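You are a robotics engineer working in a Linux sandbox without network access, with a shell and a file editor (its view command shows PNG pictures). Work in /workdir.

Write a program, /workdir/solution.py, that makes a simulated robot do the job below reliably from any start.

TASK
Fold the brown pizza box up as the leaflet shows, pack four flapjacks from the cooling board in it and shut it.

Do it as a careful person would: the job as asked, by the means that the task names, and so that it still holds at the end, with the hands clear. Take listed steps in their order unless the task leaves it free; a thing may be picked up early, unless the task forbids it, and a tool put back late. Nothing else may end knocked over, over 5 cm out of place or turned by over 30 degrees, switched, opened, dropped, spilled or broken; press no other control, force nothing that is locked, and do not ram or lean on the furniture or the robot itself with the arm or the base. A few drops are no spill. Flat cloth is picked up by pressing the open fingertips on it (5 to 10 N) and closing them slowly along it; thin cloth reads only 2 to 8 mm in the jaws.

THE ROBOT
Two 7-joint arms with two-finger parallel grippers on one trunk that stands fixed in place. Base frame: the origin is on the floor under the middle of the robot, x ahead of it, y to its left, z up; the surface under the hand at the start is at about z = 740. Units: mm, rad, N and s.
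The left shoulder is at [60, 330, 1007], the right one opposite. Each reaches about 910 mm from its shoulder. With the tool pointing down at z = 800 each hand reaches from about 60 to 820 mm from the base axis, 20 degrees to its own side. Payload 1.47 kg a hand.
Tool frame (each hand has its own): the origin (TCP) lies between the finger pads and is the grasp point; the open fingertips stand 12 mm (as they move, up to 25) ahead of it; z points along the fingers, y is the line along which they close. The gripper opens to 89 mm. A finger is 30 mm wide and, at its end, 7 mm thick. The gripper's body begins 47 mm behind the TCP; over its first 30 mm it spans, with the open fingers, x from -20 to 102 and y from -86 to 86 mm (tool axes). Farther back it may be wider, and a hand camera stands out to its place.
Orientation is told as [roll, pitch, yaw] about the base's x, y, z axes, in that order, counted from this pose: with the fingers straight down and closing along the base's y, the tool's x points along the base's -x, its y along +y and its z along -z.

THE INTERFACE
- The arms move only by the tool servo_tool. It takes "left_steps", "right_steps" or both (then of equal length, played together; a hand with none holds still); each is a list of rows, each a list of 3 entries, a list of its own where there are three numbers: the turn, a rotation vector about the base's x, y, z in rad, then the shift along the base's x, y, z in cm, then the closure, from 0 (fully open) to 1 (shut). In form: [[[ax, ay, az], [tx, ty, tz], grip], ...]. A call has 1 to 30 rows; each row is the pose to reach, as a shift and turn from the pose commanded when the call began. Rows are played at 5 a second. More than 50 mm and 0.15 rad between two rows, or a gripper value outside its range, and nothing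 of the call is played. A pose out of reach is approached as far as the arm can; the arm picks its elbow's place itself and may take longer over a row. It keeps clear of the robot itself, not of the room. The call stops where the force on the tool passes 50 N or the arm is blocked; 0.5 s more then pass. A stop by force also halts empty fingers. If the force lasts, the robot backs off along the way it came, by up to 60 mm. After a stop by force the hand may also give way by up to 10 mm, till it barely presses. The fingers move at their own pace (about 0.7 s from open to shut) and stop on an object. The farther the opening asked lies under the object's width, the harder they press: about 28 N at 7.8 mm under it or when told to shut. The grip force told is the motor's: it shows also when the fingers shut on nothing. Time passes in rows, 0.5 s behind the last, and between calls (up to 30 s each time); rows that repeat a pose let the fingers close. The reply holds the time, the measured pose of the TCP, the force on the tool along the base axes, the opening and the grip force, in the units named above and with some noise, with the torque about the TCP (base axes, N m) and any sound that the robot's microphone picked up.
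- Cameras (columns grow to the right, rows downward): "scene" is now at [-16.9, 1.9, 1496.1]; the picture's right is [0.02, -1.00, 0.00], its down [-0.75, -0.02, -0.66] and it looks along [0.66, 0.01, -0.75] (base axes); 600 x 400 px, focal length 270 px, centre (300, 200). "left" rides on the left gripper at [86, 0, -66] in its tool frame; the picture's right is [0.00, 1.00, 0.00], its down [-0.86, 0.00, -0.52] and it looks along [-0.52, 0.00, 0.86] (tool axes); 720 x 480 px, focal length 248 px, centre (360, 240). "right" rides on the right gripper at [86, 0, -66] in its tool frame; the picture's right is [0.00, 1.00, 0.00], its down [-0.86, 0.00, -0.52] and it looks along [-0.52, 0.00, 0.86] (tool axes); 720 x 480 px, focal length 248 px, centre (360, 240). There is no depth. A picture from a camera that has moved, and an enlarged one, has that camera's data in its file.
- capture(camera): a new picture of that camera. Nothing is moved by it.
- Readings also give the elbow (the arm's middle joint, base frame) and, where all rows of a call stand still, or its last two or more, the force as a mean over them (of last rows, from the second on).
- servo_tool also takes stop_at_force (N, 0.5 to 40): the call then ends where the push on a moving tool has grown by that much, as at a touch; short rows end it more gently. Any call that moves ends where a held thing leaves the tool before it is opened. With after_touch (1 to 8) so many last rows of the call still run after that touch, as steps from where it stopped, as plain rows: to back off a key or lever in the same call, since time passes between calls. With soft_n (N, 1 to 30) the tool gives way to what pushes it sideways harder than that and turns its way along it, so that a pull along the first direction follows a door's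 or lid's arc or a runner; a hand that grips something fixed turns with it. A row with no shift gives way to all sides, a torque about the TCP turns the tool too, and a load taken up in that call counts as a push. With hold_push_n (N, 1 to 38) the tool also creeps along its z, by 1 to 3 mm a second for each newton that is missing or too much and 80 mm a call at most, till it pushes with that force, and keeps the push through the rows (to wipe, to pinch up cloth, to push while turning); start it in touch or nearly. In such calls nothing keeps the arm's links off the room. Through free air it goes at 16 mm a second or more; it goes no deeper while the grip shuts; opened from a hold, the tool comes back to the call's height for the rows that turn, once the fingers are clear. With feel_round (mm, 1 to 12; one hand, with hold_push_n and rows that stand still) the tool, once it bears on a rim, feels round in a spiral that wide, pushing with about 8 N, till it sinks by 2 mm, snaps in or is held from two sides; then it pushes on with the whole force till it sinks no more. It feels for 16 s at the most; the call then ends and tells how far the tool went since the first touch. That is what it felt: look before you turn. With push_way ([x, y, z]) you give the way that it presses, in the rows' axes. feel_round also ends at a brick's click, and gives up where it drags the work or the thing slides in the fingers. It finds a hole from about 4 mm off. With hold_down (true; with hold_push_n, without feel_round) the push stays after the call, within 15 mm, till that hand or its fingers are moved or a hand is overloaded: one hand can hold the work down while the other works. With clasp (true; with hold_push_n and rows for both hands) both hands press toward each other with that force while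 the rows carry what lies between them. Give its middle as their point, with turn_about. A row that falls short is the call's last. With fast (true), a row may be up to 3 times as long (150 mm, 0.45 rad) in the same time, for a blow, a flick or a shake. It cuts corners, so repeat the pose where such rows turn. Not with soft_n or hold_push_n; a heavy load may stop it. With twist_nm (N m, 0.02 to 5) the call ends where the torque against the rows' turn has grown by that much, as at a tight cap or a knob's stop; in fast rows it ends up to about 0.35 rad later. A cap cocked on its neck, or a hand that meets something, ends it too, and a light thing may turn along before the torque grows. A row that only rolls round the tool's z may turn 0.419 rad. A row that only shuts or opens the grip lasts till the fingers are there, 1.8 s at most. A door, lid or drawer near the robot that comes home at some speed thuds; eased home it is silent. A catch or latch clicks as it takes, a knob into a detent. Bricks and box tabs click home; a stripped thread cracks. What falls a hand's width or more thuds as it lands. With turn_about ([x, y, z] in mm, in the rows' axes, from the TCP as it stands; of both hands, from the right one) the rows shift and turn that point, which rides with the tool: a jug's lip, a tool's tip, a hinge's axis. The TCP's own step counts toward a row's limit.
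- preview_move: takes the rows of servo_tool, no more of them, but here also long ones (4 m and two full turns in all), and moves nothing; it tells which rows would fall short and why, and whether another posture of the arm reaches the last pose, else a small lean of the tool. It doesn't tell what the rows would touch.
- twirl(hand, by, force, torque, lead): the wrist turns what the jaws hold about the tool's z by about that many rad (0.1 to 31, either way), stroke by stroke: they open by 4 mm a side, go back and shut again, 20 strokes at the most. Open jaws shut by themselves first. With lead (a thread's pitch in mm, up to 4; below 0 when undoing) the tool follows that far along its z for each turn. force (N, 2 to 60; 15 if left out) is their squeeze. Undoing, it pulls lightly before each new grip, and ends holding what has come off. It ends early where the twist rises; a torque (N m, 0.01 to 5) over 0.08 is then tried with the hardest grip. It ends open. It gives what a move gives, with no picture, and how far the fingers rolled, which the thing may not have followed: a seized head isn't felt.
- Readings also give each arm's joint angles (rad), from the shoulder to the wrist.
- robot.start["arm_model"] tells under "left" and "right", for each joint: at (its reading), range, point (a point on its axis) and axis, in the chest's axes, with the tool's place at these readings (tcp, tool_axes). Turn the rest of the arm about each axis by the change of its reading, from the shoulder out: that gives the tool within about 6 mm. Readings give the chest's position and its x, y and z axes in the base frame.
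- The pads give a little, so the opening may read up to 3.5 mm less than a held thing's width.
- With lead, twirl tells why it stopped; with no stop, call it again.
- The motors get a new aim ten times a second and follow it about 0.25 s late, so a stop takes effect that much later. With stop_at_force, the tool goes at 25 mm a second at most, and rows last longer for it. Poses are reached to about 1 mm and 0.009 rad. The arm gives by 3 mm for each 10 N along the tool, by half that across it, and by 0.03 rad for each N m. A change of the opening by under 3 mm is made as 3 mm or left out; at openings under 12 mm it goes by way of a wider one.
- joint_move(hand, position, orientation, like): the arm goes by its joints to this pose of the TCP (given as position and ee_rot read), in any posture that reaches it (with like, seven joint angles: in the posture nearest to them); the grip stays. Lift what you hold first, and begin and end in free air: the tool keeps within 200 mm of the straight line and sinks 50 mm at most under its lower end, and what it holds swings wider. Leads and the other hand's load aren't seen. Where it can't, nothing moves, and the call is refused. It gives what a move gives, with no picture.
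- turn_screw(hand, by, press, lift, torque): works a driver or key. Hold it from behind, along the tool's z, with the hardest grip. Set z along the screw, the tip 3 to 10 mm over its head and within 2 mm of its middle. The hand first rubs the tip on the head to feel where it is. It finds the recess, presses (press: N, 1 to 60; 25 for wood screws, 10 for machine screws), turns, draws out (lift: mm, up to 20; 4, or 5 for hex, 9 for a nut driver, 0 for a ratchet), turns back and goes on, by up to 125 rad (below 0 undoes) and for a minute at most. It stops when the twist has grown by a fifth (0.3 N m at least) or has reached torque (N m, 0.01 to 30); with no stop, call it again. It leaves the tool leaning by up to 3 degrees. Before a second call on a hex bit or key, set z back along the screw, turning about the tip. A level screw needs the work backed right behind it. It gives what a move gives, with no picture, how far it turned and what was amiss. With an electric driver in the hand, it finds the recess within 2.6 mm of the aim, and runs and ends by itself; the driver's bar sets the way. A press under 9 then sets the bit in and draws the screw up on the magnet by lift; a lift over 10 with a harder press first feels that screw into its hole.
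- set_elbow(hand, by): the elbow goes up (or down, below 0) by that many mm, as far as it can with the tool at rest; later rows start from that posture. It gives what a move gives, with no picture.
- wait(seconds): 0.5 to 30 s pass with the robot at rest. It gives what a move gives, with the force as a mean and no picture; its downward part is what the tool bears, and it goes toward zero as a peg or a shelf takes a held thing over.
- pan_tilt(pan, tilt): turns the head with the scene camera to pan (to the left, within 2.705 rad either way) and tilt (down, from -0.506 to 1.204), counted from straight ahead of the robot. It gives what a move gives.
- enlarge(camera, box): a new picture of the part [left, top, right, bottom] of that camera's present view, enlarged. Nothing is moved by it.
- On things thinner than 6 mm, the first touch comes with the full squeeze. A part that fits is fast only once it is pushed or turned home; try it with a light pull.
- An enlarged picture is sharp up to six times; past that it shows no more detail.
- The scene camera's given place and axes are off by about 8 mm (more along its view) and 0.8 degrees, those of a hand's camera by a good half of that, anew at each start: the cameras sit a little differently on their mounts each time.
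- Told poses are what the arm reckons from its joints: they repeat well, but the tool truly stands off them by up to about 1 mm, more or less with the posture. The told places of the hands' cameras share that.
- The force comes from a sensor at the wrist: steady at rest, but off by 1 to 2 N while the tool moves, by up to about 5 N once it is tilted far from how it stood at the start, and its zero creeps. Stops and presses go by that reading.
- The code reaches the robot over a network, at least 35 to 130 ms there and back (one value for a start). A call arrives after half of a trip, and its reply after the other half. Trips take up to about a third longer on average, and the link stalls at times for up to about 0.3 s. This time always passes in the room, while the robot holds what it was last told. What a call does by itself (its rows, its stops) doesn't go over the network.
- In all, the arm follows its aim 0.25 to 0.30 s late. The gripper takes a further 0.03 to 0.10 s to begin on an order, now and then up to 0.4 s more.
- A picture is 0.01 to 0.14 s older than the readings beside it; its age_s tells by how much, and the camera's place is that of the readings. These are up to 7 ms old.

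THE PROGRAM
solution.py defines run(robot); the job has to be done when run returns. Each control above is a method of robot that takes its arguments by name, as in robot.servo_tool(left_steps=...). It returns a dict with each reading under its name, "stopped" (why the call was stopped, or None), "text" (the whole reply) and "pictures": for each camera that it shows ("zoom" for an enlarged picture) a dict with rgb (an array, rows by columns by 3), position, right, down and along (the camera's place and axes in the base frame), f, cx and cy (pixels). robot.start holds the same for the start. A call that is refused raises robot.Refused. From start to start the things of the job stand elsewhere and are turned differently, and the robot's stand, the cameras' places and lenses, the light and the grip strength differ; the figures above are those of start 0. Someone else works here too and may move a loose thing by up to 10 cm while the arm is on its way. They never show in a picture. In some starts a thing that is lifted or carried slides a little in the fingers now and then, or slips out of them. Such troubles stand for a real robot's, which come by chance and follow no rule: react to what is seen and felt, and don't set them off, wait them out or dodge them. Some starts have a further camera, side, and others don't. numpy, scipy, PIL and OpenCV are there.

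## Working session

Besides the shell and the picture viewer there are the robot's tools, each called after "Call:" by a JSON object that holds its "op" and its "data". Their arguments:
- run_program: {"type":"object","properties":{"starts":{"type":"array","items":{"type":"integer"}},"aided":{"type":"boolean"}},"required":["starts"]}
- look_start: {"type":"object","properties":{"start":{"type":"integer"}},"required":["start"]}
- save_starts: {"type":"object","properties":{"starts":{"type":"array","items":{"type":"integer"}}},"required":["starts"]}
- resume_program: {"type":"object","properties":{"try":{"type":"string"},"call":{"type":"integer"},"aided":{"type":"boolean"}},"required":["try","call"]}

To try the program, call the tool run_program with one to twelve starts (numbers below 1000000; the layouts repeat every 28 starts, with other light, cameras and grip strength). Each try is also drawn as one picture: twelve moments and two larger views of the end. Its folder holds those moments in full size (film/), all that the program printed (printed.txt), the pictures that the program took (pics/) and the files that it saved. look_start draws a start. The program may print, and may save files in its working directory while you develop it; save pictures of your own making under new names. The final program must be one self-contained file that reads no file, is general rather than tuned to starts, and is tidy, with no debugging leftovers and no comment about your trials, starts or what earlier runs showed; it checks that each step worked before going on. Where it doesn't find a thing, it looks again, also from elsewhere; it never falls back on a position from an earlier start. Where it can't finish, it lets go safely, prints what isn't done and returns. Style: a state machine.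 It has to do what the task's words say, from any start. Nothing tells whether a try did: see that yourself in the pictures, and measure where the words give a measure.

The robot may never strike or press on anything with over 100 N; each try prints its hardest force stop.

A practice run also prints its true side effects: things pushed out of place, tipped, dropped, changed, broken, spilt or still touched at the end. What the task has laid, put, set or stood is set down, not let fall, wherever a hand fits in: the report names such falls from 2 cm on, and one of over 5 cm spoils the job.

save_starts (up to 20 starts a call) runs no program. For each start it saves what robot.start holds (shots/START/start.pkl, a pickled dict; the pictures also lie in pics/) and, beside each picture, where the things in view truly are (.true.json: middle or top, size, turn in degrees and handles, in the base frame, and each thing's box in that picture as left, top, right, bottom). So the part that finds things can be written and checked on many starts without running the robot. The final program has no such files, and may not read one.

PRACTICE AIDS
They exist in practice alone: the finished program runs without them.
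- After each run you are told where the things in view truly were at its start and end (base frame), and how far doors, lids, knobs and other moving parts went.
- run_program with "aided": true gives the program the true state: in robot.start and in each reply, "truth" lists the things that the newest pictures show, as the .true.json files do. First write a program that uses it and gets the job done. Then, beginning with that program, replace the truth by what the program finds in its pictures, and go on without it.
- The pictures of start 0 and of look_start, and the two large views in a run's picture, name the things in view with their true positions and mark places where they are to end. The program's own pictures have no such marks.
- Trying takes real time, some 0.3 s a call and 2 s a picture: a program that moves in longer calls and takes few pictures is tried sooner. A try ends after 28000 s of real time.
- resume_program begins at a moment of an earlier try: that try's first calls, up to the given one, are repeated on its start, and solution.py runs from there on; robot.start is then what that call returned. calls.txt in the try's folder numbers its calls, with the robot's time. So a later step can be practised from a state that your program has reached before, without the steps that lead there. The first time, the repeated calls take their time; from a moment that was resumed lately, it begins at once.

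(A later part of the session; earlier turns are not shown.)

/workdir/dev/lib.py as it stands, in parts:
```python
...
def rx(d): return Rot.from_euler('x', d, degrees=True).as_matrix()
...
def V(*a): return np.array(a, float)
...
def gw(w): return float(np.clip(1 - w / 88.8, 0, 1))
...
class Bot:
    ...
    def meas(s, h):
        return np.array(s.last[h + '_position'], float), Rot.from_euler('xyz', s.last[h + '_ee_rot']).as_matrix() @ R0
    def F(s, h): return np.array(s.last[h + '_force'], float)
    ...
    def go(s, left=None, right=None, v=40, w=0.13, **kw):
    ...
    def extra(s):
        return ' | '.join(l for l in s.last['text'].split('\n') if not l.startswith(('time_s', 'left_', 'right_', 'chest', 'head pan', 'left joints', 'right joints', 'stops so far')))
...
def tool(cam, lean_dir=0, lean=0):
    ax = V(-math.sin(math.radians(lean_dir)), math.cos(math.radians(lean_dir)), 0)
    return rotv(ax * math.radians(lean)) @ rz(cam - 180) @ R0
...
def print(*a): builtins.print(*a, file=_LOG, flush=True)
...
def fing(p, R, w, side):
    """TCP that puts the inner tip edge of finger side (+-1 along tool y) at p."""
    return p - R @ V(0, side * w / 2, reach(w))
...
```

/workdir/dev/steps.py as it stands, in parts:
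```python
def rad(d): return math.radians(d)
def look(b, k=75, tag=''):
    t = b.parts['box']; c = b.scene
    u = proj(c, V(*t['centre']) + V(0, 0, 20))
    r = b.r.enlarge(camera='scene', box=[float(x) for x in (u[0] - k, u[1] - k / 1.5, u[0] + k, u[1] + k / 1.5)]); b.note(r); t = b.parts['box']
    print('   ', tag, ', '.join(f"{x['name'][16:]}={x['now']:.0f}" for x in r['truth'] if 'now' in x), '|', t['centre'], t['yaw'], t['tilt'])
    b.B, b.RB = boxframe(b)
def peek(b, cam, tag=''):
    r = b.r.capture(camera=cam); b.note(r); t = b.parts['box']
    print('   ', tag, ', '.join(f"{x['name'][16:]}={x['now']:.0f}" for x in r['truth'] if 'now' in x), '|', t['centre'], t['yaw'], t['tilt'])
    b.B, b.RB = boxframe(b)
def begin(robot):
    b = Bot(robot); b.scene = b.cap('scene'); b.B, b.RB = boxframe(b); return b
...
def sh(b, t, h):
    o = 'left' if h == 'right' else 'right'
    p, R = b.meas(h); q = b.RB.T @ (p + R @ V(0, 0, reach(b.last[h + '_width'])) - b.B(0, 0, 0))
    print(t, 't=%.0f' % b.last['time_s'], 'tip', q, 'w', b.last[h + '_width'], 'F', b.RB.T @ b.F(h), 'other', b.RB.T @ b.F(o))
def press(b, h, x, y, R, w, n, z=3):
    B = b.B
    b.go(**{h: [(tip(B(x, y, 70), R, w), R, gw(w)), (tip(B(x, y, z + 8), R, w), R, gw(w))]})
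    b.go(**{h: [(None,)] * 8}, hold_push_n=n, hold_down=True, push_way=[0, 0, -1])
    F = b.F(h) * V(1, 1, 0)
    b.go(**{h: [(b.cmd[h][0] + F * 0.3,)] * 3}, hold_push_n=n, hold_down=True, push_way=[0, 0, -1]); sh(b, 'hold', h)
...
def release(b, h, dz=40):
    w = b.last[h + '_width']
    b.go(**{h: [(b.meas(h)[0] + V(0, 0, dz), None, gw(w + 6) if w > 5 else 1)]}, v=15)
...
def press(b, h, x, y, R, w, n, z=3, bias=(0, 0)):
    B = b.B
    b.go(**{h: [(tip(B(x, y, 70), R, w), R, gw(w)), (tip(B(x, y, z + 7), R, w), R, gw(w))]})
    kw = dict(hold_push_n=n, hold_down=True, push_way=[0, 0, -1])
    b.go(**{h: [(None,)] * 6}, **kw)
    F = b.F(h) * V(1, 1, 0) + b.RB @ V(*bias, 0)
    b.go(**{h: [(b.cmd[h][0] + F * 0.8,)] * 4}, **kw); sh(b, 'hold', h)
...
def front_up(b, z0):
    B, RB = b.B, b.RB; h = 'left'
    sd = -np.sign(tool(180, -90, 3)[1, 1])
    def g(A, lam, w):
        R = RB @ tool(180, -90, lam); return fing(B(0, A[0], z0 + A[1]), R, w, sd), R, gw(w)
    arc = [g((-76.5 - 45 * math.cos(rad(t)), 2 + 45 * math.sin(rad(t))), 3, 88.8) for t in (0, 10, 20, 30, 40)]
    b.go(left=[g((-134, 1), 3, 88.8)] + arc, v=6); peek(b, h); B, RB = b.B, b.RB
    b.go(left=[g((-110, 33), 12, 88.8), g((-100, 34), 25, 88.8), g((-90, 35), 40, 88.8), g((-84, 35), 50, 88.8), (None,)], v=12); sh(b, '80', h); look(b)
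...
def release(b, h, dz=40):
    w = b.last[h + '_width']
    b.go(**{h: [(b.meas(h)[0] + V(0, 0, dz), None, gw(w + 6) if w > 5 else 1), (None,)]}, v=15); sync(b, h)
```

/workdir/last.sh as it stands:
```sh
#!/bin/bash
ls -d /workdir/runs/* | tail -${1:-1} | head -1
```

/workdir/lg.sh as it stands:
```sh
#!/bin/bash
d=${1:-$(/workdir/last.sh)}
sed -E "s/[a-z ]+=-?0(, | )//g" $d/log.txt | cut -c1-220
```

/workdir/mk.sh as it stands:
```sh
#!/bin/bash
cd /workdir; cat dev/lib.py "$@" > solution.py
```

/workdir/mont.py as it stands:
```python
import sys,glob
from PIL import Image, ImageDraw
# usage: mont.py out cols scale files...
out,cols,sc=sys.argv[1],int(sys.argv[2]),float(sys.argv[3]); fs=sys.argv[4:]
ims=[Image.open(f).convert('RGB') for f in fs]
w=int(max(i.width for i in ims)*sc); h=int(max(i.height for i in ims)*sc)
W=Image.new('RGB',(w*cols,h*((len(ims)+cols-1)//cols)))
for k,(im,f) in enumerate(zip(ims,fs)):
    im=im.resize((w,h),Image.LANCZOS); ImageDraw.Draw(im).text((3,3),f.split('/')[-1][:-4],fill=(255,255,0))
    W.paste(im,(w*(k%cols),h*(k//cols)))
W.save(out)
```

View /workdir/pics/m.png

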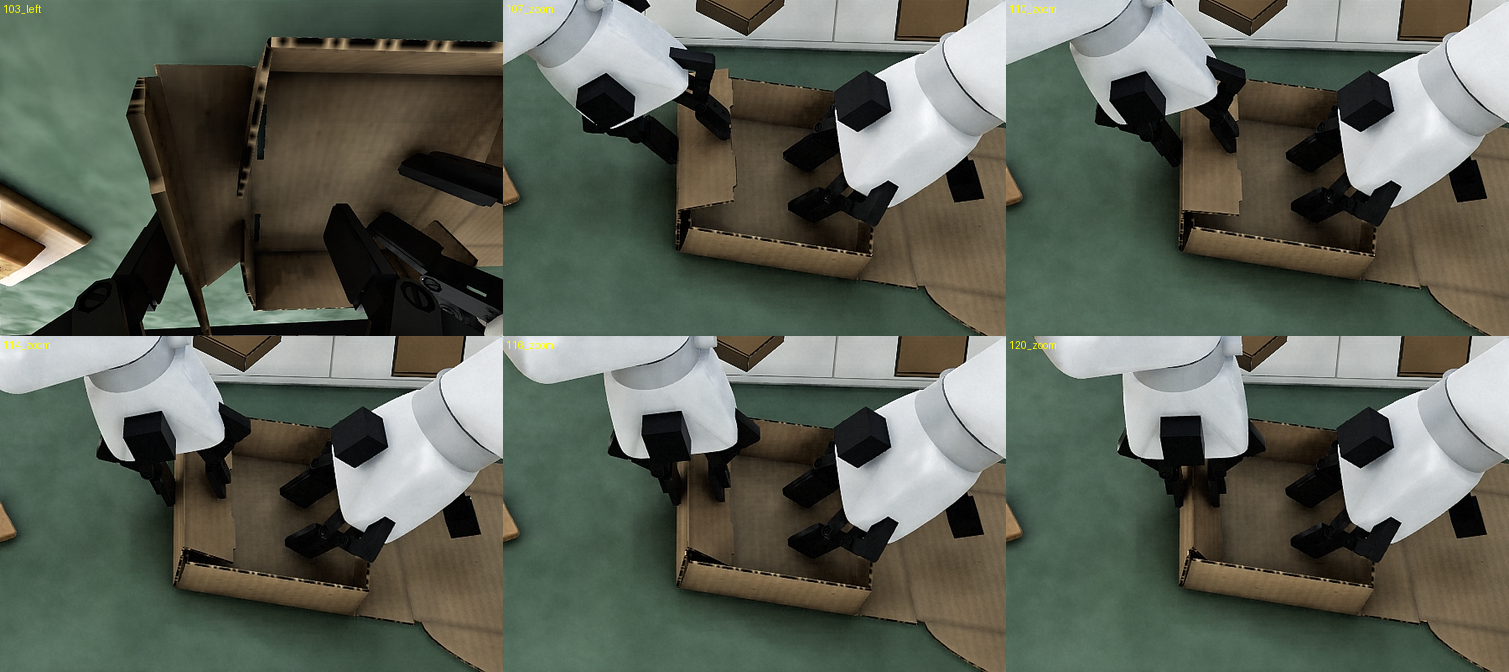

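```bash
cd /workdir; cat > dev/e9.py <<'EOF'
def run(robot):
    b = begin(robot)
    h = 'left'; z0 = -1.9
    front_up(b, z0)
    B, RB = b.B, b.RB
    sd = -np.sign(tool(180, -90, 3)[1, 1])
    off = np.zeros(3)
    def g(A, lam, w):
        R = RB @ tool(180, -90, lam); return fing(B(0, A[0], z0 + A[1]), R, w, sd) + off, R, gw(w)
    def roll(al, fw=85):
        k = np.interp(al, [-80, -40], [1, 0]); t = rad(al); fw = rad(fw)
        d = V(-math.cos(fw), math.sin(fw)); n = V(math.sin(fw), math.cos(fw)); O = V(-76.5, 1.5)
        P = O + d * (55 - 3 * k) + n * 6 * k + 38 * V(math.cos(t), math.sin(t)) + 1.5 * V(-math.sin(t), math.cos(t))
        A = O + d * np.interp(al, [-70, 20], [14, 35]) - 1.5 * n; d = P - A
        return g(A, math.degrees(math.atan2(d[1], d[0])), np.linalg.norm(d))
    release(b, 'right', 70); look(b)
    press(b, 'right', 0, 72, RB @ tool(90, 90, 10), 88.8, 20, z=54); look(b)
    b.go(left=[g((-80, 35), 50, 75), g((-80, 35), 48, 60), roll(25), (None,)], v=8); sh(b, 25, h); look(b)
    for als in (((10,), (0,), (-10,), (-20,)), ((-30,), (-40,)), ((-50,), (-60,)), ((-70,), (-80,))):
        b.go(left=[roll(*a) for a in als] + [(None,)], v=5, w=0.08); sh(b, als[-1], h); look(b)
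        if b.F(h)[2] > 30: return
        off[:] = roll(*als[-1])[0] - b.meas(h)[0]; off *= 0.5; print('off', RB.T @ off)
    b.go(left=[g((-78, 14), 0, 0)] * 6, v=5); sh(b, 'shut', h); print(b.extra()); look(b)
    off *= 0
    b.go(left=[g((-78, 6), 0, 0)] * 3, v=2); sh(b, 'down', h); print(b.extra()); look(b)
    b.go(left=[(None, None, gw(30))] * 3 + [g((-88, 10), 0, 30), g((-88, 90), 0, 30), g((-200, 120), 0, 30)], v=25); sh(b, 'off', h); look(b)
    release(b, 'right', 70); look(b)
EOF
./mk.sh dev/steps.py dev/e9.py
```

```text
(no output)
```

Call:
{"op": "resume_program", "data": {"try": "029_start15", "call": 78, "aided": true}}

```text
start 15: the program ran to its end; ended at 187 s after 28 calls; force stops 0; side effects: bake box roll is still touched; bake box right back ear is still touched; bake box left back ear is still touched; picture: runs/031_start15/film.png
truly, at the start (base frame, mm): brown pizza box middle [583.0, -182.0, 741.0], turned 177.0 degrees; flapjack middle [599.0, 164.0, 759.0], turned 126.0 degrees; brown pizza box inside top [583.0, -184.0, 743.0], turned 177.0 degrees; flapjack middle [733.0, 242.0, 759.0], turned 123.0 degrees; flapjack middle [545.0, 105.0, 759.0], turned 119.0 degrees; flapjack middle [678.0, 182.0, 759.0], turned 116.0 degrees; cooling board middle [639.0, 174.0, 745.0], turned 120.0 degrees; brown pizza box right side middle [477.0, -177.0, 741.0], turned to -0.0 degrees (shut 90.0, open 0.0); brown pizza box right back ear middle [473.0, -277.0, 741.0], turned to 0.0 degrees (shut 90.0, open 0.0); brown pizza box right front ear middle [483.0, -75.0, 741.0], turned to -0.0 degrees (shut 90.0, open 0.0); brown pizza box back wall middle [578.0, -283.0, 741.0], turned to -0.0 degrees (shut 90.0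, open 0.0); brown pizza box inner wall middle [591.0, -28.0, 741.0], turned to 0.0 degrees (shut 90.0, open 0.0); brown pizza box right lid wing middle [478.0, -377.0, 741.0], turned to 0.0 degrees (shut 90.0, open 0.0); brown pizza box front wall middle [588.0, -82.0, 741.0], turned to -0.0 degrees (shut 90.0, open 0.0); brown pizza box wall top middle [589.0, -54.0, 741.0], turned to -0.0 degrees (shut 90.0, open 0.0); brown pizza box lid middle [573.0, -379.0, 741.0], turned to 0.0 degrees (shut 90.0, open 0.0)
truly, at the end (base frame, mm): brown pizza box middle [586.0, -207.0, 744.0], turned 178.0 degrees; flapjack middle [599.0, 164.0, 759.0], turned 126.0 degrees; brown pizza box inside top [586.0, -209.0, 745.0], turned 178.0 degrees; flapjack middle [733.0, 242.0, 759.0], turned 123.0 degrees; flapjack middle [545.0, 105.0, 759.0], turned 119.0 degrees; flapjack middle [678.0, 182.0, 759.0], turned 116.0 degrees; brown pizza box wall top middle [590.0, -105.0, 791.0], turned to 1.2 degrees (shut 90.0, open 0.0); brown pizza box inner wall middle [590.0, -112.0, 816.0], turned to 48.5 degrees (shut 90.0, open 0.0); brown pizza box front wall middle [589.0, -119.0, 767.0], turned to 58.8 degrees (shut 90.0, open 0.0); brown pizza box back wall middle [581.0, -308.0, 741.0], turned to 1.6 degrees (shut 90.0, open 0.0); brown pizza box left back ear middle [640.0, -298.0, 764.0], turned to 57.4 degrees (shut 90.0, open 0.0); brown pizza box left front ear middle [640.0, -136.0, 769.0], turned to 88.7 degrees (shut 90.0, open 0.0); brown pizza box right front ear middle [537.0, -132.0, 769.0], turned to 88.7 degrees (shut 90.0, open 0.0); brown pizza box right back ear middle [525.0, -291.0, 764.0], turned to 62.1 degrees (shut 90.0, open 0.0); brown pizza box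 left side middle [666.0, -211.0, 768.0], turned to 91.6 degrees (shut 90.0, open 0.0); brown pizza box right side middle [505.0, -204.0, 768.0], turned to 91.6 degrees (shut 90.0, open 0.0)
truly, parts that move: brown pizza box right side turns from 90 (shut) to 0 (open) degrees: -0 at the start, -0 to 92 on the way, 91.6 at the end; brown pizza box right back ear turns from 90 (shut) to 0 (open) degrees: 0 at the start, 0 to 81.2 on the way, 62.1 at the end; brown pizza box right front ear turns from 90 (shut) to 0 (open) degrees: -0 at the start, -0 to 88.9 on the way, 88.7 at the end; brown pizza box back wall turns from 90 (shut) to 0 (open) degrees: -0 at the start, -0 to 7.3 on the way, 1.6 at the end; brown pizza box inner wall turns from 90 (shut) to 0 (open) degrees: 0 at the start, 0 to 72.8 on the way, 48.5 at the end; brown pizza box right lid wing turns from 90 (shut) to 0 (open) degrees: 0 at the start, 0 to 0 on the way, 0 at the end; brown pizza box front wall turns from 90 (shut) to 0 (open) degrees: -0 at the start, -0 to 75.7 on the way, 58.8 at the end; brown pizza box wall top turns from 90 (shut) to 0 (open) degrees: -0 at the start, -0 to 8 on the way, 1.2 at the end
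```

```bash
cd /workdir; ./lg.sh
```

```text
     inner wall=73, front wall=38, wall top=3, left front ear=80, right front ear=81,right back ear=81, left back ear=81, right side=83, left side=81 | [587.0, -182.0, 741.0] 178.0 0
80 t=163 tip [ -1.  -56.6  68.2] w 88.9 F [-0.2 -3.2 -1.1] other [ 1.7  4.7 36.3]
     inner wall=64, wall top=2, front wall=76,right back ear=81, left back ear=81, left front ear=86, right front ear=86, right side=80, left side=79 | [587.0, -182.0, 741.0] 178.0 0
sync right [ -8.1  -0.1 -19.8]
     inner wall=64, wall top=2, front wall=39, left front ear=80, right front ear=81, right back ear=81, right side=80, left back ear=81, left side=79, back wall=1 | [584.0, -204.0, 746.0] 178.0 3
hold t=172 tip [-3.8 70.8 24.4] w 91.3 F [ 0.  -0.2 11.3] other [-0.3 -0.6 -0.3]
     inner wall=64, wall top=1, back wall=4, front wall=36, left back ear=78, right back ear=80, left front ear=88, right front ear=88, left side=92, right side=92 | [586.0, -205.0, 746.0] 178.0 4
25 t=173 tip [ -1.1 -87.4  53.2] w 49.9 F [-0.1  0.3 -0.2] other [-1.1 -0.5 14.3]
     inner wall=64, wall top=1, front wall=36, back wall=5, left back ear=78, right back ear=80, left front ear=88, right front ear=88, left side=91, right side=91 | [586.0, -205.0, 748.0] 178.0 5
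(-20,) t=175 tip [ -0.5 -85.6  33.9] w 39.2 F [-0.1 -0.2 -0.3] other [ 0.  -0.7 14.8]
     wall top=1, front wall=36, inner wall=64, back wall=7, left back ear=78, left front ear=87, right back ear=80, right front ear=88, left side=91, right side=91 | [586.0, -206.0, 751.0] 178.0 7
off [ 0.2 -0.  -0. ]
(-40,) t=176 tip [ -1.1 -90.5  25.6] w 30.8 F [-0.1 -1.9  1.1] other [-0.1 -1.7 14.6]
     wall top=1, front wall=38, inner wall=68, back wall=6, left back ear=78, left front ear=88, right back ear=80, right front ear=88, left side=91, right side=91 | [586.0, -205.0, 749.0] 178.0 6
off [0.6 0.4 0.1]
  (left) stopped in row 3 (left hand): the held thing left the tool; the commanded pose is now the measured one
(-60,) t=179 tip [  0.9 -91.2  18. ] w 22.4 F [-0.6 -1.2  0.1] other [ 1.4  1.7 10.5]
front wall=48, inner wall=51, back wall=1, left back ear=58, left front ear=89, right front ear=88, right back ear=64, left side=92, right side=92 | [585.0, -210.0, 742.0] 178.0 1
off [-0.2 -0.1  0.2]
(-80,) t=180 tip [ -0.7 -96.9  19. ] w 15.6 F [1.4 1.6 4.5] other [ 1.1  1.  10.6]
     wall top=1, inner wall=45, front wall=56,left back ear=59, left front ear=89, right front ear=89, right back ear=64, left side=92, right side=92 | [586.0, -210.0, 741.0] 178.0 0
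off [-0.3 -1.9 -2.3]
shut t=182 tip [  0.1 -96.7  22.1] w 13.2 F [ 0.3  9.5 11.4] other [ 0.3 -2.1 10. ]

     wall top=8, inner wall=37, front wall=63,left back ear=57, left front ear=89, right front ear=89, right back ear=62, left side=92, right side=92 | [586.0, -207.0, 741.0] 177.0 0
down t=184 tip [  1.6 -93.6  22.2] w 13.2 F [ 3.5  3.9 20.3] other [-0.2 -1.7  9.5]

     wall top=8, inner wall=37, front wall=63,left back ear=57, left front ear=89, right front ear=89, right back ear=62, left side=92, right side=92 | [586.0, -207.0, 741.0] 177.0 0
  off left [ 588.8 -117.8  791.7] [593.5   2.9 882.4] left hand out of reach, approached as far as the arm can: row 1 (row 1: the arm can't take that pose from this posture; short by 0.0 mm and 0.07 rad)
```

```bash
cd /workdir; python3 - <<'EOF'
s=open('dev/e9.py').read()
s=s.replace("""    release(b, 'right', 70); look(b)
    press(b, 'right', 0, 72, RB @ tool(90, 90, 10), 88.8, 20, z=54); look(b)
""","")
s=s.replace("""        if b.F(h)[2] > 30: return
""","""        if b.F(h)[2] > 30: return
        if als[-1] == (-40,):
            release(b, 'right', 70); look(b)
            press(b, 'right', 0, 76, RB @ tool(90, 90, 5), 80, 20, z=54); look(b); sh(b, 'L', h)
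""")
s=s.replace("g((-88, 90), 0, 30), g((-200, 120), 0, 30)]","g((-88, 90), 0, 30)]")
open('dev/e9.py','w').write(s)
EOF
./mk.sh dev/steps.py dev/e9.py
```

```text
(no output)
```

Call:
{"op": "resume_program", "data": {"try": "029_start15", "call": 78, "aided": true}}

```text
start 15: the program ran to its end; ended at 195 s after 33 calls; force stops 0; side effects: none; picture: runs/032_start15/film.png
truly, at the start (base frame, mm): brown pizza box middle [583.0, -182.0, 741.0], turned 177.0 degrees; flapjack middle [599.0, 164.0, 759.0], turned 126.0 degrees; brown pizza box inside top [583.0, -184.0, 743.0], turned 177.0 degrees; flapjack middle [733.0, 242.0, 759.0], turned 123.0 degrees; flapjack middle [545.0, 105.0, 759.0], turned 119.0 degrees; flapjack middle [678.0, 182.0, 759.0], turned 116.0 degrees; cooling board middle [639.0, 174.0, 745.0], turned 120.0 degrees; brown pizza box right side middle [477.0, -177.0, 741.0], turned to -0.0 degrees (shut 90.0, open 0.0); brown pizza box right back ear middle [473.0, -277.0, 741.0], turned to 0.0 degrees (shut 90.0, open 0.0); brown pizza box right front ear middle [483.0, -75.0, 741.0], turned to -0.0 degrees (shut 90.0, open 0.0); brown pizza box back wall middle [578.0, -283.0, 741.0], turned to -0.0 degrees (shut 90.0, open 0.0); brown pizza box inner wall middle [591.0, -28.0, 741.0], turned to 0.0 degrees (shut 90.0, open 0.0); brown pizza box right lid wing middle [478.0, -377.0, 741.0], turned to 0.0 degrees (shut 90.0, open 0.0); brown pizza box front wall middle [588.0, -82.0, 741.0], turned to -0.0 degrees (shut 90.0, open 0.0); brown pizza box wall top middle [589.0, -54.0, 741.0], turned to -0.0 degrees (shut 90.0, open 0.0); brown pizza box lid middle [573.0, -379.0, 741.0], turned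 to 0.0 degrees (shut 90.0, open 0.0)
truly, at the end (base frame, mm): brown pizza box middle [589.0, -174.0, 742.0], turned 175.0 degrees; flapjack middle [599.0, 164.0, 759.0], turned 126.0 degrees; brown pizza box inside top [589.0, -176.0, 743.0], turned 175.0 degrees; flapjack middle [733.0, 242.0, 759.0], turned 123.0 degrees; flapjack middle [545.0, 105.0, 759.0], turned 119.0 degrees; flapjack middle [678.0, 182.0, 759.0], turned 116.0 degrees; brown pizza box inner wall middle [596.0, -88.0, 795.0], turned to 76.6 degrees (shut 90.0, open 0.0); brown pizza box left back ear middle [641.0, -260.0, 769.0], turned to 73.1 degrees (shut 90.0, open 0.0); brown pizza box wall top middle [597.0, -67.0, 782.0], turned to 28.2 degrees (shut 90.0, open 0.0); brown pizza box right back ear middle [519.0, -252.0, 771.0], turned to 67.5 degrees (shut 90.0, open 0.0); brown pizza box back wall middle [581.0, -275.0, 741.0], turned to -0.0 degrees (shut 90.0, open 0.0); brown pizza box front wall middle [596.0, -83.0, 760.0], turned to 51.1 degrees (shut 90.0, open 0.0); brown pizza box right front ear middle [535.0, -92.0, 772.0], turned to 81.3 degrees (shut 90.0, open 0.0); brown pizza box left front ear middle [650.0, -101.0, 769.0], turned to 81.5 degrees (shut 90.0, open 0.0); brown pizza box left side middle [673.0, -181.0, 765.0], turned to 82.8 degrees (shut 90.0, open 0.0); brown pizza box right side middle [501.0, -167.0, 765.0], turned to 74.8 degrees (shut 90.0, open 0.0)
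truly, parts that move: brown pizza box right side turns from 90 (shut) to 0 (open) degrees: -0 at the start, -0 to 92 on the way, 74.8 at the end; brown pizza box right back ear turns from 90 (shut) to 0 (open) degrees: 0 at the start, 0 to 81.2 on the way, 67.5 at the end; brown pizza box right front ear turns from 90 (shut) to 0 (open) degrees: -0 at the start, -0 to 90.1 on the way, 81.3 at the end; brown pizza box back wall turns from 90 (shut) to 0 (open) degrees: -0 at the start, -0 to 1.2 on the way, -0 at the end; brown pizza box inner wall turns from 90 (shut) to 0 (open) degrees: 0 at the start, 0 to 140.7 on the way, 76.6 at the end; brown pizza box right lid wing turns from 90 (shut) to 0 (open) degrees: 0 at the start, 0 to 0 on the way, 0 at the end; brown pizza box front wall turns from 90 (shut) to 0 (open) degrees: -0 at the start, -0 to 90.7 on the way, 51.1 at the end; brown pizza box wall top turns from 90 (shut) to 0 (open) degrees: -0 at the start, -0 to 58.4 on the way, 28.2 at the end
```

```bash
cd /workdir; ./lg.sh
```

```text
     inner wall=73, front wall=38, wall top=3, left front ear=80, right front ear=81,right back ear=81, left back ear=81, right side=83, left side=81 | [587.0, -182.0, 741.0] 178.0 0
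80 t=163 tip [ -1.4 -57.1  67.5] w 88.9 F [-0.4 -3.3 -0.2] other [ 1.4  4.9 35.7]
     inner wall=64, wall top=2, front wall=74,right back ear=81, left back ear=81, left front ear=86, right front ear=86, right side=80, left side=78 | [587.0, -182.0, 741.0] 178.0 0
25 t=165 tip [ -0.7 -64.8  54. ] w 50.4 F [-0.8 -1.6  0.8] other [ 1.7  4.6 36.3]
     wall top=2, inner wall=70, front wall=83,left front ear=88, right back ear=81, left back ear=81, right front ear=88, right side=80, left side=78 | [587.0, -182.0, 741.0] 178.0 0
  (left) stopped in row 7 (left hand): the held thing left the tool; the commanded pose is now the measured one
(-20,) t=168 tip [ -0.4 -62.8  34.7] w 39.2 F [-0.9  0.5  2.5] other [ 1.6  4.3 35.9]
     wall top=6, inner wall=105, front wall=88, left front ear=89, right front ear=89,right back ear=81, left back ear=81, right side=82, left side=82 | [587.0, -182.0, 741.0] 178.0 0
off [ 0.2  0.1 -0.4]
  (left) stopped in row 3 (left hand): the held thing left the tool; the commanded pose is now the measured one
(-40,) t=171 tip [ -0.4 -63.9  30.7] w 31.2 F [-0.7  0.9  6.9] other [ 1.6  4.2 35.9]
     wall top=12, inner wall=115, front wall=90, left front ear=90, right front ear=90,right back ear=81, left back ear=81, right side=83, left side=83 | [587.0, -182.0, 741.0] 178.0 0
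sync right [ -7.7   0.7 -19.2]
     wall top=12, inner wall=117, front wall=90, left front ear=90, right front ear=90, right back ear=81, left back ear=81,right side=84, left side=84 | [587.0, -182.0, 741.0] 178.0 0
hold t=183 tip [-3.8 75.9 11.5] w 84.7 F [ 3.2  1.9 21. ] other [0.5 1.1 1.3]
     wall top=9, inner wall=125, front wall=85,left back ear=80, left front ear=90, right front ear=90, right back ear=79, left side=92, right side=92 | [586.0, -181.0, 741.0] 178.0 0
L t=183 tip [ -1.  -64.8  25.2] w 31.2 F [0.5 1.1 1.3] other [ 3.2  1.9 21. ]
off [0.1 0.2 0.1]
(-60,) t=184 tip [ -1.8 -66.9  21. ] w 22.0 F [0.8 0.5 4.8] other [ 0.8  0.7 19.9]
     wall top=9, inner wall=141, front wall=90,left back ear=80, left front ear=90, right front ear=90, right back ear=79, left side=92, right side=92 | [586.0, -181.0, 741.0] 178.0 0
off [ 0.4 -0.3 -1.3]
(-80,) t=186 tip [ -1.9 -70.   18.1] w 16.1 F [-0.3  3.4  7. ] other [ 2.2  1.6 20.6]
     wall top=33, inner wall=132, front wall=91,left back ear=80, left front ear=90, right front ear=90, right back ear=79, left side=92, right side=92 | [586.0, -181.0, 741.0] 178.0 0
off [ 0.6 -1.2 -2.7]
shut t=188 tip [ -1.9 -73.8  15.6] w 9.7 F [-1.9  6.5  7. ] other [ 2.5  0.9 20.6]

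     wall top=55, inner wall=123, front wall=91,left back ear=80, left front ear=90, right front ear=90, right back ear=78, left side=92, right side=92 | [586.0, -181.0, 741.0] 178.0 0
down t=190 tip [ -1.9 -74.   15.3] w 9.2 F [ 3.1  1.1 15. ] other [ 1.   0.3 19.3]

     wall top=58, inner wall=121, front wall=91,left back ear=80, left front ear=90, right front ear=90, right back ear=78, left side=92, right side=92 | [586.0, -180.0, 741.0] 178.0 0
off t=194 tip [ -1.3 -71.5  87.5] w 30.4 F [0. 0. 0.] other [ 3.1  1.  20.2]
     back wall=1, left back ear=79, inner wall=79, right back ear=77, wall top=30, front wall=52, right front ear=88, left front ear=89, left side=92, right side=91 | [587.0, -179.0, 743.0] 177.0 1
sync right [ -6.3  -0.6 -12.8]
     inner wall=77, left back ear=73, wall top=28, right back ear=68,front wall=51, right front ear=81, left front ear=82, left side=83, right side=75 | [589.0, -174.0, 742.0] 175.0 0
```

```bash
cd /workdir; d=runs/032_start15/pics; ls $d; cat runs/032_start15/calls.txt | tail -34 | tr '\n' ';'; python3 mont.py pics/m.png 3 0.8 $(ls $d/*zoom.png | sed -n '5,11p' | sed 2d)
```

```text
101_scene.json
101_scene.png
103_left.json
103_left.png
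105_zoom.json
105_zoom.png
107_zoom.json
107_zoom.png
111_zoom.json
111_zoom.png
114_zoom.json
114_zoom.png
116_zoom.json
116_zoom.png
123_zoom.json
123_zoom.png
125_zoom.json
125_zoom.png
127_zoom.json
127_zoom.png
130_zoom.json
130_zoom.png
132_zoom.json
132_zoom.png
134_zoom.json
134_zoom.png
136_zoom.json
136_zoom.png
78 156.8 s servo_tool;79 156.8 s capture;80 160.6 s servo_tool;81 160.7 s capture;82 163.3 s servo_tool;83 163.3 s enlarge;84 165.0 s servo_tool;85 165.0 s enlarge;86 167.4 s servo_tool;87 168.2 s servo_tool;88 168.3 s enlarge;89 170.1 s servo_tool;90 171.3 s servo_tool;91 171.3 s enlarge;92 173.1 s servo_tool;93 173.2 s enlarge;94 174.8 s servo_tool;95 177.1 s servo_tool;96 179.4 s servo_tool;97 181.2 s servo_tool;98 183.1 s servo_tool;99 183.1 s enlarge;100 184.3 s servo_tool;101 184.4 s enlarge;102 186.3 s servo_tool;103 186.3 s enlarge;104 188.1 s servo_tool;105 188.2 s enlarge;106 189.7 s servo_tool;107 189.8 s enlarge;108 193.5 s servo_tool;109 193.6 s enlarge;110 195.4 s servo_tool;111 195.4 s enlarge;
```

View /workdir/pics/m.png

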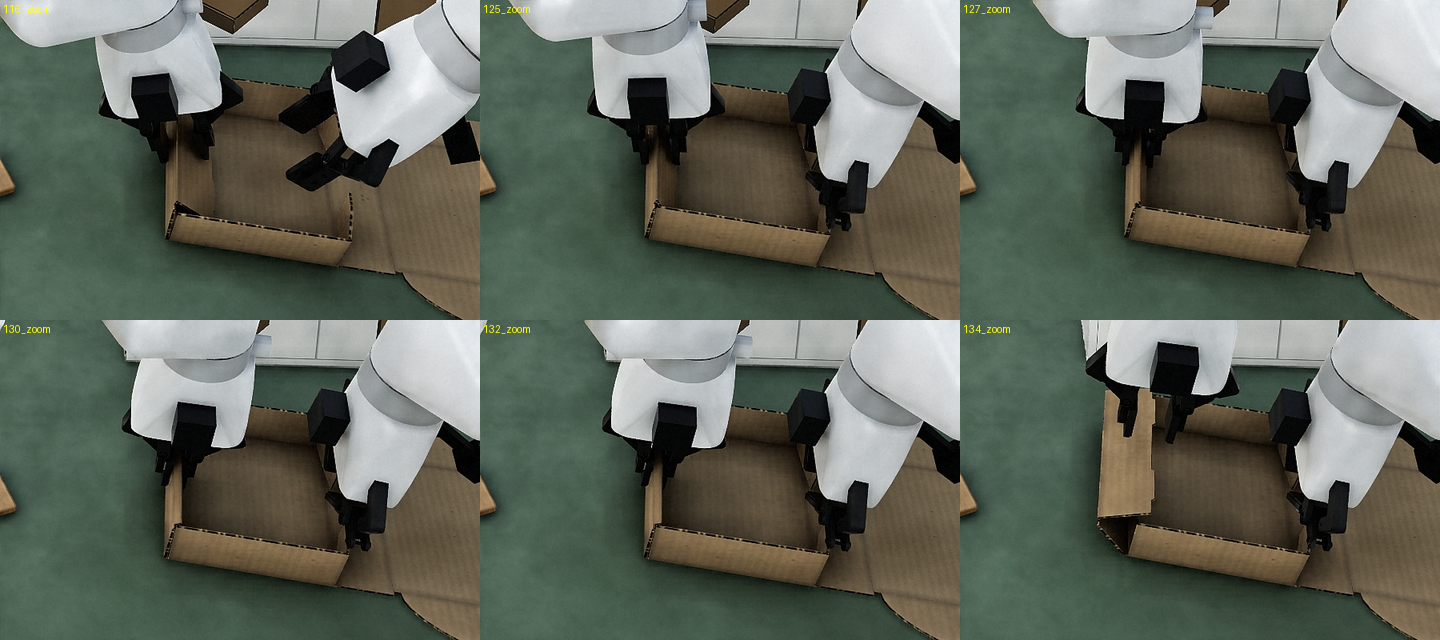

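```bash
cd /workdir; python3 - <<'EOF'
from PIL import Image
import numpy as np
a=Image.open('runs/032_start15/pics/130_zoom.png').crop((150,100,500,380)).resize((1050,840),Image.LANCZOS)
a=Image.fromarray((255*(np.asarray(a)/255.)**0.55).astype('uint8')); a.save('pics/m.png')
EOF
ls runs/032_start15/film
```

```text
00_154s.png
01_154s.png
02_157s.png
03_157s.png
04_167s.png
05_167s.png
06_177s.png
07_177s.png
08_188s.png
09_188s.png
10_195s.png
11_195s.png
```

View /workdir/pics/m.png

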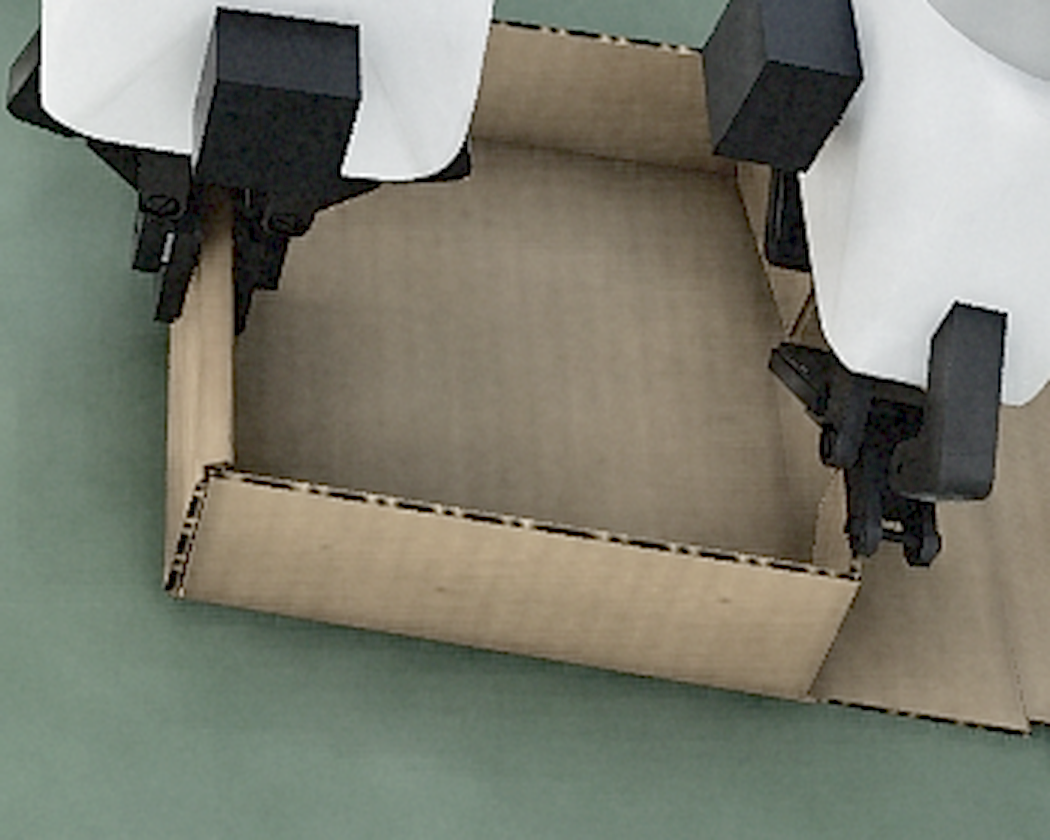

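View /workdir/runs/032_start15/film.png

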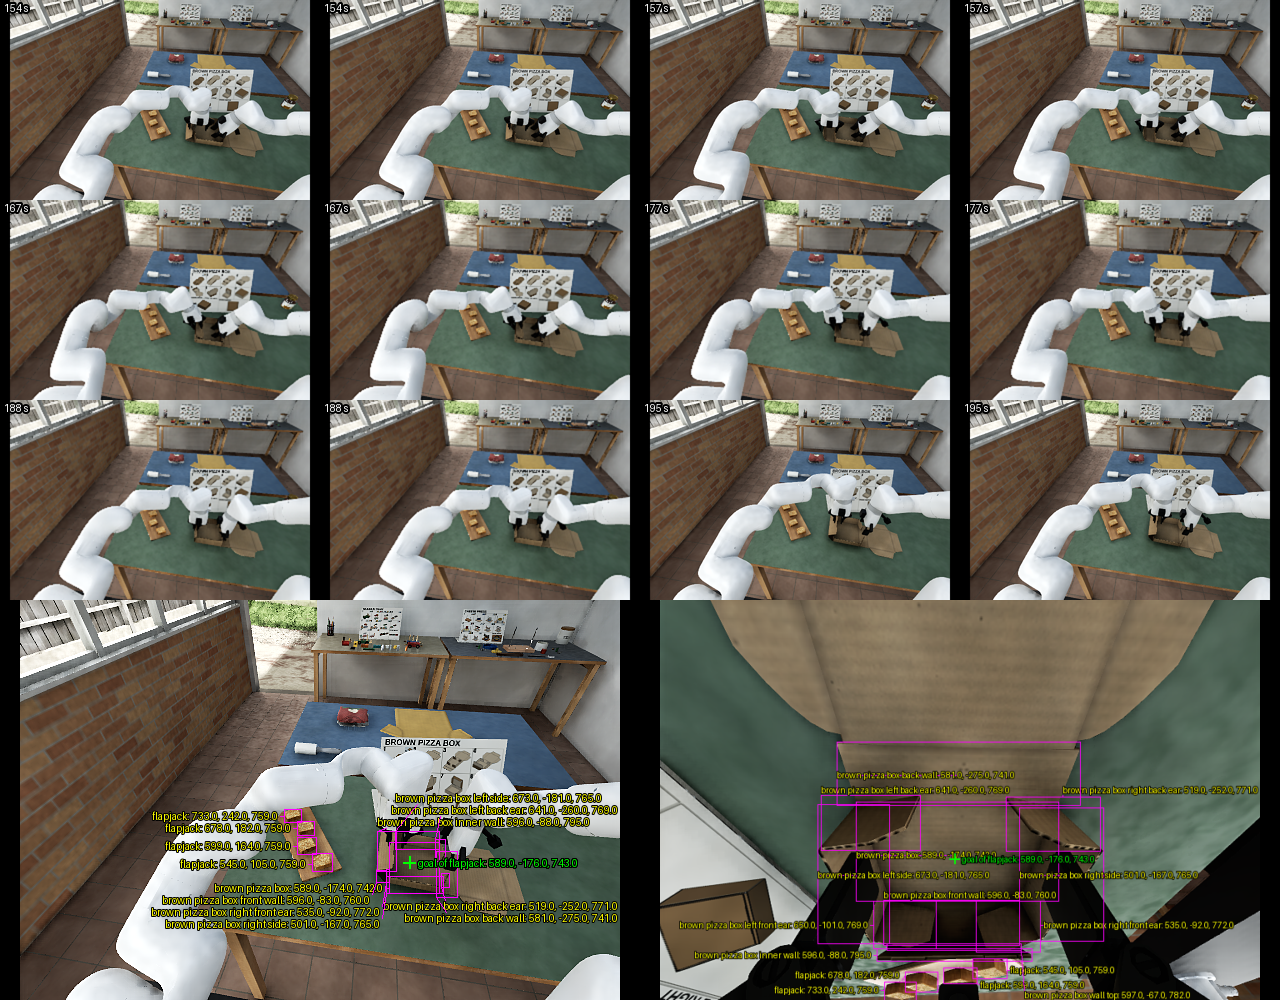

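```bash
cd /workdir; sed -n 60,80p runs/029_start15/calls.txt | tr '\n' ';'; ./lg.sh runs/029_start15 | tail -16
```

```text
60 117.9 s servo_tool;61 124.2 s servo_tool;62 126.4 s servo_tool;63 126.5 s capture;64 127.9 s servo_tool;65 131.1 s servo_tool;66 133.3 s servo_tool;67 135.1 s servo_tool;68 137.0 s servo_tool;69 137.0 s capture;70 138.6 s servo_tool;71 139.7 s servo_tool;72 142.1 s servo_tool;73 145.1 s servo_tool;74 146.6 s servo_tool;75 146.7 s capture;76 149.7 s servo_tool;77 154.3 s servo_tool;78 156.8 s servo_tool;79 156.8 s capture;80 160.6 s servo_tool;cracked t=145 tip [  -3.1 -124.3   24. ] w 89.1 F [  3.3 -16.    5.2] other [ 2.2  2.8 36.2]
shift -1.8869279920234767
   stops so far: 1, the hardest at 50 N
inner wall=2,right back ear=81, left back ear=81, right front ear=81, left front ear=80, right side=83, left side=81 | [585.0, -180.0, 741.0] 179.0 0
   stops so far: 1, the hardest at 50 N
lifted t=150 tip [  -1.4 -110.6   39.4] w 89.1 F [  3.  -10.9  11. ] other [ 1.7  3.4 35.9]
   stops so far: 1, the hardest at 50 N
over t=154 tip [  0.5 -63.9  30.5] w 88.9 F [ 0.3 -3.3  1. ] other [ 1.9  3.6 36.5]
   stops so far: 1, the hardest at 50 N
     wall top=1, front wall=1, inner wall=64,right back ear=81, right front ear=81, left back ear=81, left front ear=80, right side=83, left side=81 | [586.0, -181.0, 741.0] 179.0 0
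-1.906722688143418
   stops so far: 1, the hardest at 50 N
     inner wall=73, front wall=37, wall top=4, left front ear=80, right front ear=81,right back ear=81, left back ear=81, right side=83, left side=81 | [587.0, -182.0, 741.0] 178.0 0
   stops so far: 1, the hardest at 50 N
80 t=163 tip [ -1.  -57.6  67.7] w 88.9 F [-1.3 -3.4 -1.8] other [ 1.4  4.5 36.3]
     inner wall=64, wall top=2, front wall=74,right back ear=81, left back ear=81, left front ear=86, right front ear=86, right side=80, left side=79 | [587.0, -182.0, 741.0] 178.0 0
```

```bash
cd /workdir; cat >> dev/steps.py <<'EOF'
def front_lift(b, s=1, force=7, top=32):
    B, RB = b.B, b.RB; h = 'left'; W = 88.8
    R1 = tool(-90, 90 - 90 * s, 3); sd = s * np.sign(R1[0, 1]); n = RB @ V(s, 0, 0)
    def f(u, z, th=0):
        Q = rx(-th); O = V(0, -76.5, 1.5)
        p = O + Q @ (V(s * u, -172, z) - O)
        return fing(B(*p), RB @ Q @ R1, W, sd), RB @ Q @ R1, 0
    b.go(left=[f(86, 60), f(86, 6)])
    b.go(left=[f(86, -5)], v=2, stop_at_force=3)
    z0 = (b.meas(h)[0] - f(86, 0)[0])[2]; F0 = b.F(h)
    u = 77.5 - force * 0.8
    b.go(left=[f(81, z0 - 0.5), f(u, z0 - 0.5), f(u, z0 + 2), (None,)], v=4)
    F = (b.F(h) - F0) @ n; sh(b, 'preload u=%.1f' % u, h)
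    u -= np.clip((force - F) / 1.1, -2, 6)
    b.go(left=[f(u, z0 + 2)] + [f(u, z0, t) for t in np.linspace(4, top / 2, 4)], v=8); sh(b, 'half', h); peek(b, h)
    b.go(left=[f(u, z0, t) for t in np.linspace(top / 2 + 4, top, 4)] + [(None,)] * 4, v=8); sh(b, 'top', h); peek(b, h)
    b.go(left=[f(u, z0, top * 0.7), f(88, z0, top * 0.7), f(88, z0 + 50, top * 0.7)], v=12); peek(b, h)
    return z0
def front_roll(b, z0):
    B, RB = b.B, b.RB; h = 'left'
    sd = np.sign(tool(180, -90, 3)[1, 1])
    off = np.zeros(3)
    def g(P, lam, w):
        R = RB @ tool(180, -90, lam); return fing(B(0, P[0], z0 + P[1]), R, w, sd) + off, R, gw(w)
    def arc(t, r=78):
        t = rad(t); return V(-76.5 - r * math.cos(t) - 8 * math.sin(t), 1.5 + r * math.sin(t) - 8 * math.cos(t))
    b.go(left=[g((-215, 90), 10, 0), g((-200, 14), 45, 0), g((-160, 13), 45, 0)]); look(b)
    b.go(left=[g(arc(t), 45, 0) for t in np.linspace(25, 90, 7)], v=12); sh(b, 'up', h); look(b)
    def top(t, r=27):
        t = rad(t); return V(-76.5 + r * math.sin(t) - 7 * math.cos(t), 49.6 + r * math.cos(t) + 7 * math.sin(t))
    for ts in ((15, 30), (45, 60), (75, 90)):
        b.go(left=[g(top(t), 45, 0) for t in ts] + [(None,)], v=5); sh(b, 'top%d' % ts[-1], h); look(b)
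EOF
cat > dev/e10.py <<'EOF'
def run(robot):
    b = begin(robot)
    peek(b, 'left')
    z0 = front_lift(b); print(z0)
    front_roll(b, z0)
EOF
./mk.sh dev/steps.py dev/e10.py
```

```text
(no output)
```

Call:
{"op": "resume_program", "data": {"try": "029_start15", "call": 68, "aided": true}}

```text
start 15: the program ran to its end; ended at 165 s after 21 calls; force stops 1, the hardest at 50 N; side effects: bake box is still touched; picture: runs/033_start15/film.png
truly, at the start (base frame, mm): brown pizza box middle [583.0, -182.0, 741.0], turned 177.0 degrees; flapjack middle [599.0, 164.0, 759.0], turned 126.0 degrees; brown pizza box inside top [583.0, -184.0, 743.0], turned 177.0 degrees; flapjack middle [733.0, 242.0, 759.0], turned 123.0 degrees; flapjack middle [545.0, 105.0, 759.0], turned 119.0 degrees; flapjack middle [678.0, 182.0, 759.0], turned 116.0 degrees; cooling board middle [639.0, 174.0, 745.0], turned 120.0 degrees; brown pizza box right side middle [477.0, -177.0, 741.0], turned to -0.0 degrees (shut 90.0, open 0.0); brown pizza box right back ear middle [473.0, -277.0, 741.0], turned to 0.0 degrees (shut 90.0, open 0.0); brown pizza box right front ear middle [483.0, -75.0, 741.0], turned to -0.0 degrees (shut 90.0, open 0.0); brown pizza box back wall middle [578.0, -283.0, 741.0], turned to -0.0 degrees (shut 90.0, open 0.0); brown pizza box inner wall middle [591.0, -28.0, 741.0], turned to 0.0 degrees (shut 90.0, open 0.0); brown pizza box right lid wing middle [478.0, -377.0, 741.0], turned to 0.0 degrees (shut 90.0, open 0.0); brown pizza box front wall middle [588.0, -82.0, 741.0], turned to -0.0 degrees (shut 90.0, open 0.0); brown pizza box wall top middle [589.0, -54.0, 741.0], turned to -0.0 degrees (shut 90.0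, open 0.0); brown pizza box lid middle [573.0, -379.0, 741.0], turned to 0.0 degrees (shut 90.0, open 0.0)
truly, at the end (base frame, mm): brown pizza box middle [586.0, -179.0, 741.0], turned 179.0 degrees; flapjack middle [599.0, 164.0, 759.0], turned 126.0 degrees; brown pizza box inside top [586.0, -180.0, 743.0], turned 179.0 degrees; flapjack middle [733.0, 242.0, 759.0], turned 123.0 degrees; flapjack middle [545.0, 105.0, 759.0], turned 119.0 degrees; flapjack middle [678.0, 182.0, 759.0], turned 116.0 degrees; brown pizza box back wall middle [584.0, -279.0, 742.0], turned to 0.0 degrees (shut 90.0, open 0.0); brown pizza box right back ear middle [526.0, -255.0, 768.0], turned to 81.1 degrees (shut 90.0, open 0.0); brown pizza box left back ear middle [643.0, -257.0, 769.0], turned to 80.9 degrees (shut 90.0, open 0.0); brown pizza box left front ear middle [644.0, -101.0, 770.0], turned to 80.1 degrees (shut 90.0, open 0.0); brown pizza box right front ear middle [531.0, -100.0, 769.0], turned to 80.7 degrees (shut 90.0, open 0.0); brown pizza box front wall middle [588.0, -78.0, 742.0], turned to 0.1 degrees (shut 90.0, open 0.0); brown pizza box right side middle [501.0, -177.0, 765.0], turned to 83.1 degrees (shut 90.0, open 0.0); brown pizza box wall top middle [588.0, -50.0, 742.0], turned to 0.6 degrees (shut 90.0, open 0.0); brown pizza box left side middle [671.0, -180.0, 765.0], turned to 80.7 degrees (shut 90.0, open 0.0); brown pizza box inner wall middle [589.0, -23.0, 742.0], turned to 0.9 degrees (shut 90.0, open 0.0)
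truly, parts that move: brown pizza box right side turns from 90 (shut) to 0 (open) degrees: -0 at the start, -0 to 144.7 on the way, 83.1 at the end; brown pizza box right back ear turns from 90 (shut) to 0 (open) degrees: 0 at the start, -23.8 to 144.6 on the way, 81.1 at the end; brown pizza box right front ear turns from 90 (shut) to 0 (open) degrees: -0 at the start, -23.8 to 143.8 on the way, 80.7 at the end; brown pizza box back wall turns from 90 (shut) to 0 (open) degrees: -0 at the start, -0 to -0 on the way, 0 at the end; brown pizza box inner wall turns from 90 (shut) to 0 (open) degrees: 0 at the start, 0 to 3 on the way, 0.9 at the end; brown pizza box right lid wing turns from 90 (shut) to 0 (open) degrees: 0 at the start, 0 to 0 on the way, 0 at the end; brown pizza box front wall turns from 90 (shut) to 0 (open) degrees: -0 at the start, -0 to 11.4 on the way, 0.1 at the end; brown pizza box wall top turns from 90 (shut) to 0 (open) degrees: -0 at the start, -0 to 4.2 on the way, 0.6 at the end
```

```bash
cd /workdir; ./lg.sh | grep -v "stops so far"
```

```text
right back ear=81, left back ear=81, right side=83, left side=81, right front ear=81, left front ear=80,| [584.0, -178.0, 741.0] 179.0 0
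preload u=71.9 t=144 tip [  31.9 -171.2    0.9] w 88.9 F [ 6.5 -1.4  0.4] other [ 2.3  1.2 36. ]
half t=146 tip [  31.  -168.6   24.8] w 88.9 F [ 5.5 -1.2 -1.2] other [ 1.7  0.9 35.4]
     inner wall=3, wall top=4,right back ear=81, left back ear=81, front wall=11, right front ear=81, right side=83, left side=81, left front ear=80 | [585.0, -179.0, 741.0] 179.0 0
top t=148 tip [  28.5 -157.9   51.4] w 88.4 F [-0.   0.1 -0.4] other [ 1.3  0.7 35.7]
right back ear=81, inner wall=1, left back ear=81, wall top=1, right front ear=81,right side=83, left side=81, left front ear=80 | [586.0, -179.0, 741.0] 179.0 0
right back ear=81, left back ear=81, right front ear=81, right side=83, left side=81, inner wall=1, wall top=1,left front ear=80 | [586.0, -179.0, 741.0] 179.0 0
-0.906722688143418
     inner wall=1, wall top=1,right back ear=81, left back ear=81,right side=83, left side=81, left front ear=80, right front ear=81 | [586.0, -179.0, 741.0] 179.0 0
up t=160 tip [ -0.2 -84.1  77.6] w 0.0 F [-0.3 -0.3 -0.2] other [ 1.1  0.7 35.4]
right back ear=81, left back ear=81, left front ear=80, right front ear=81, right side=83,left side=81, wall top=1, inner wall=1 | [586.0, -179.0, 741.0] 179.0 0
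top30 t=161 tip [ -0.5 -68.9  74.2] w 0.0 F [-0.3 -0.  -0.2] other [ 1.4  0.9 35.8]
right back ear=81, left back ear=81, left front ear=80, right front ear=81,right side=83, left side=81, wall top=1, inner wall=1 | [586.0, -179.0, 741.0] 179.0 0
top60 t=163 tip [ -0.7 -55.7  67.5] w 0.0 F [-0.2 -0.2 -0.1] other [ 1.6  0.9 35.7]
right back ear=81, left back ear=81, left front ear=80, right front ear=81,right side=83, left side=81, wall top=1, inner wall=1 | [586.0, -179.0, 741.0] 179.0 0
top90 t=164 tip [ -0.7 -49.7  55.1] w 0.0 F [ 0.  -0.2  0. ] other [ 1.6  0.7 35.7]
right back ear=81, left back ear=81, left front ear=80, right front ear=81,right side=83, wall top=1, left side=81, inner wall=1 | [586.0, -179.0, 741.0] 179.0 0
```

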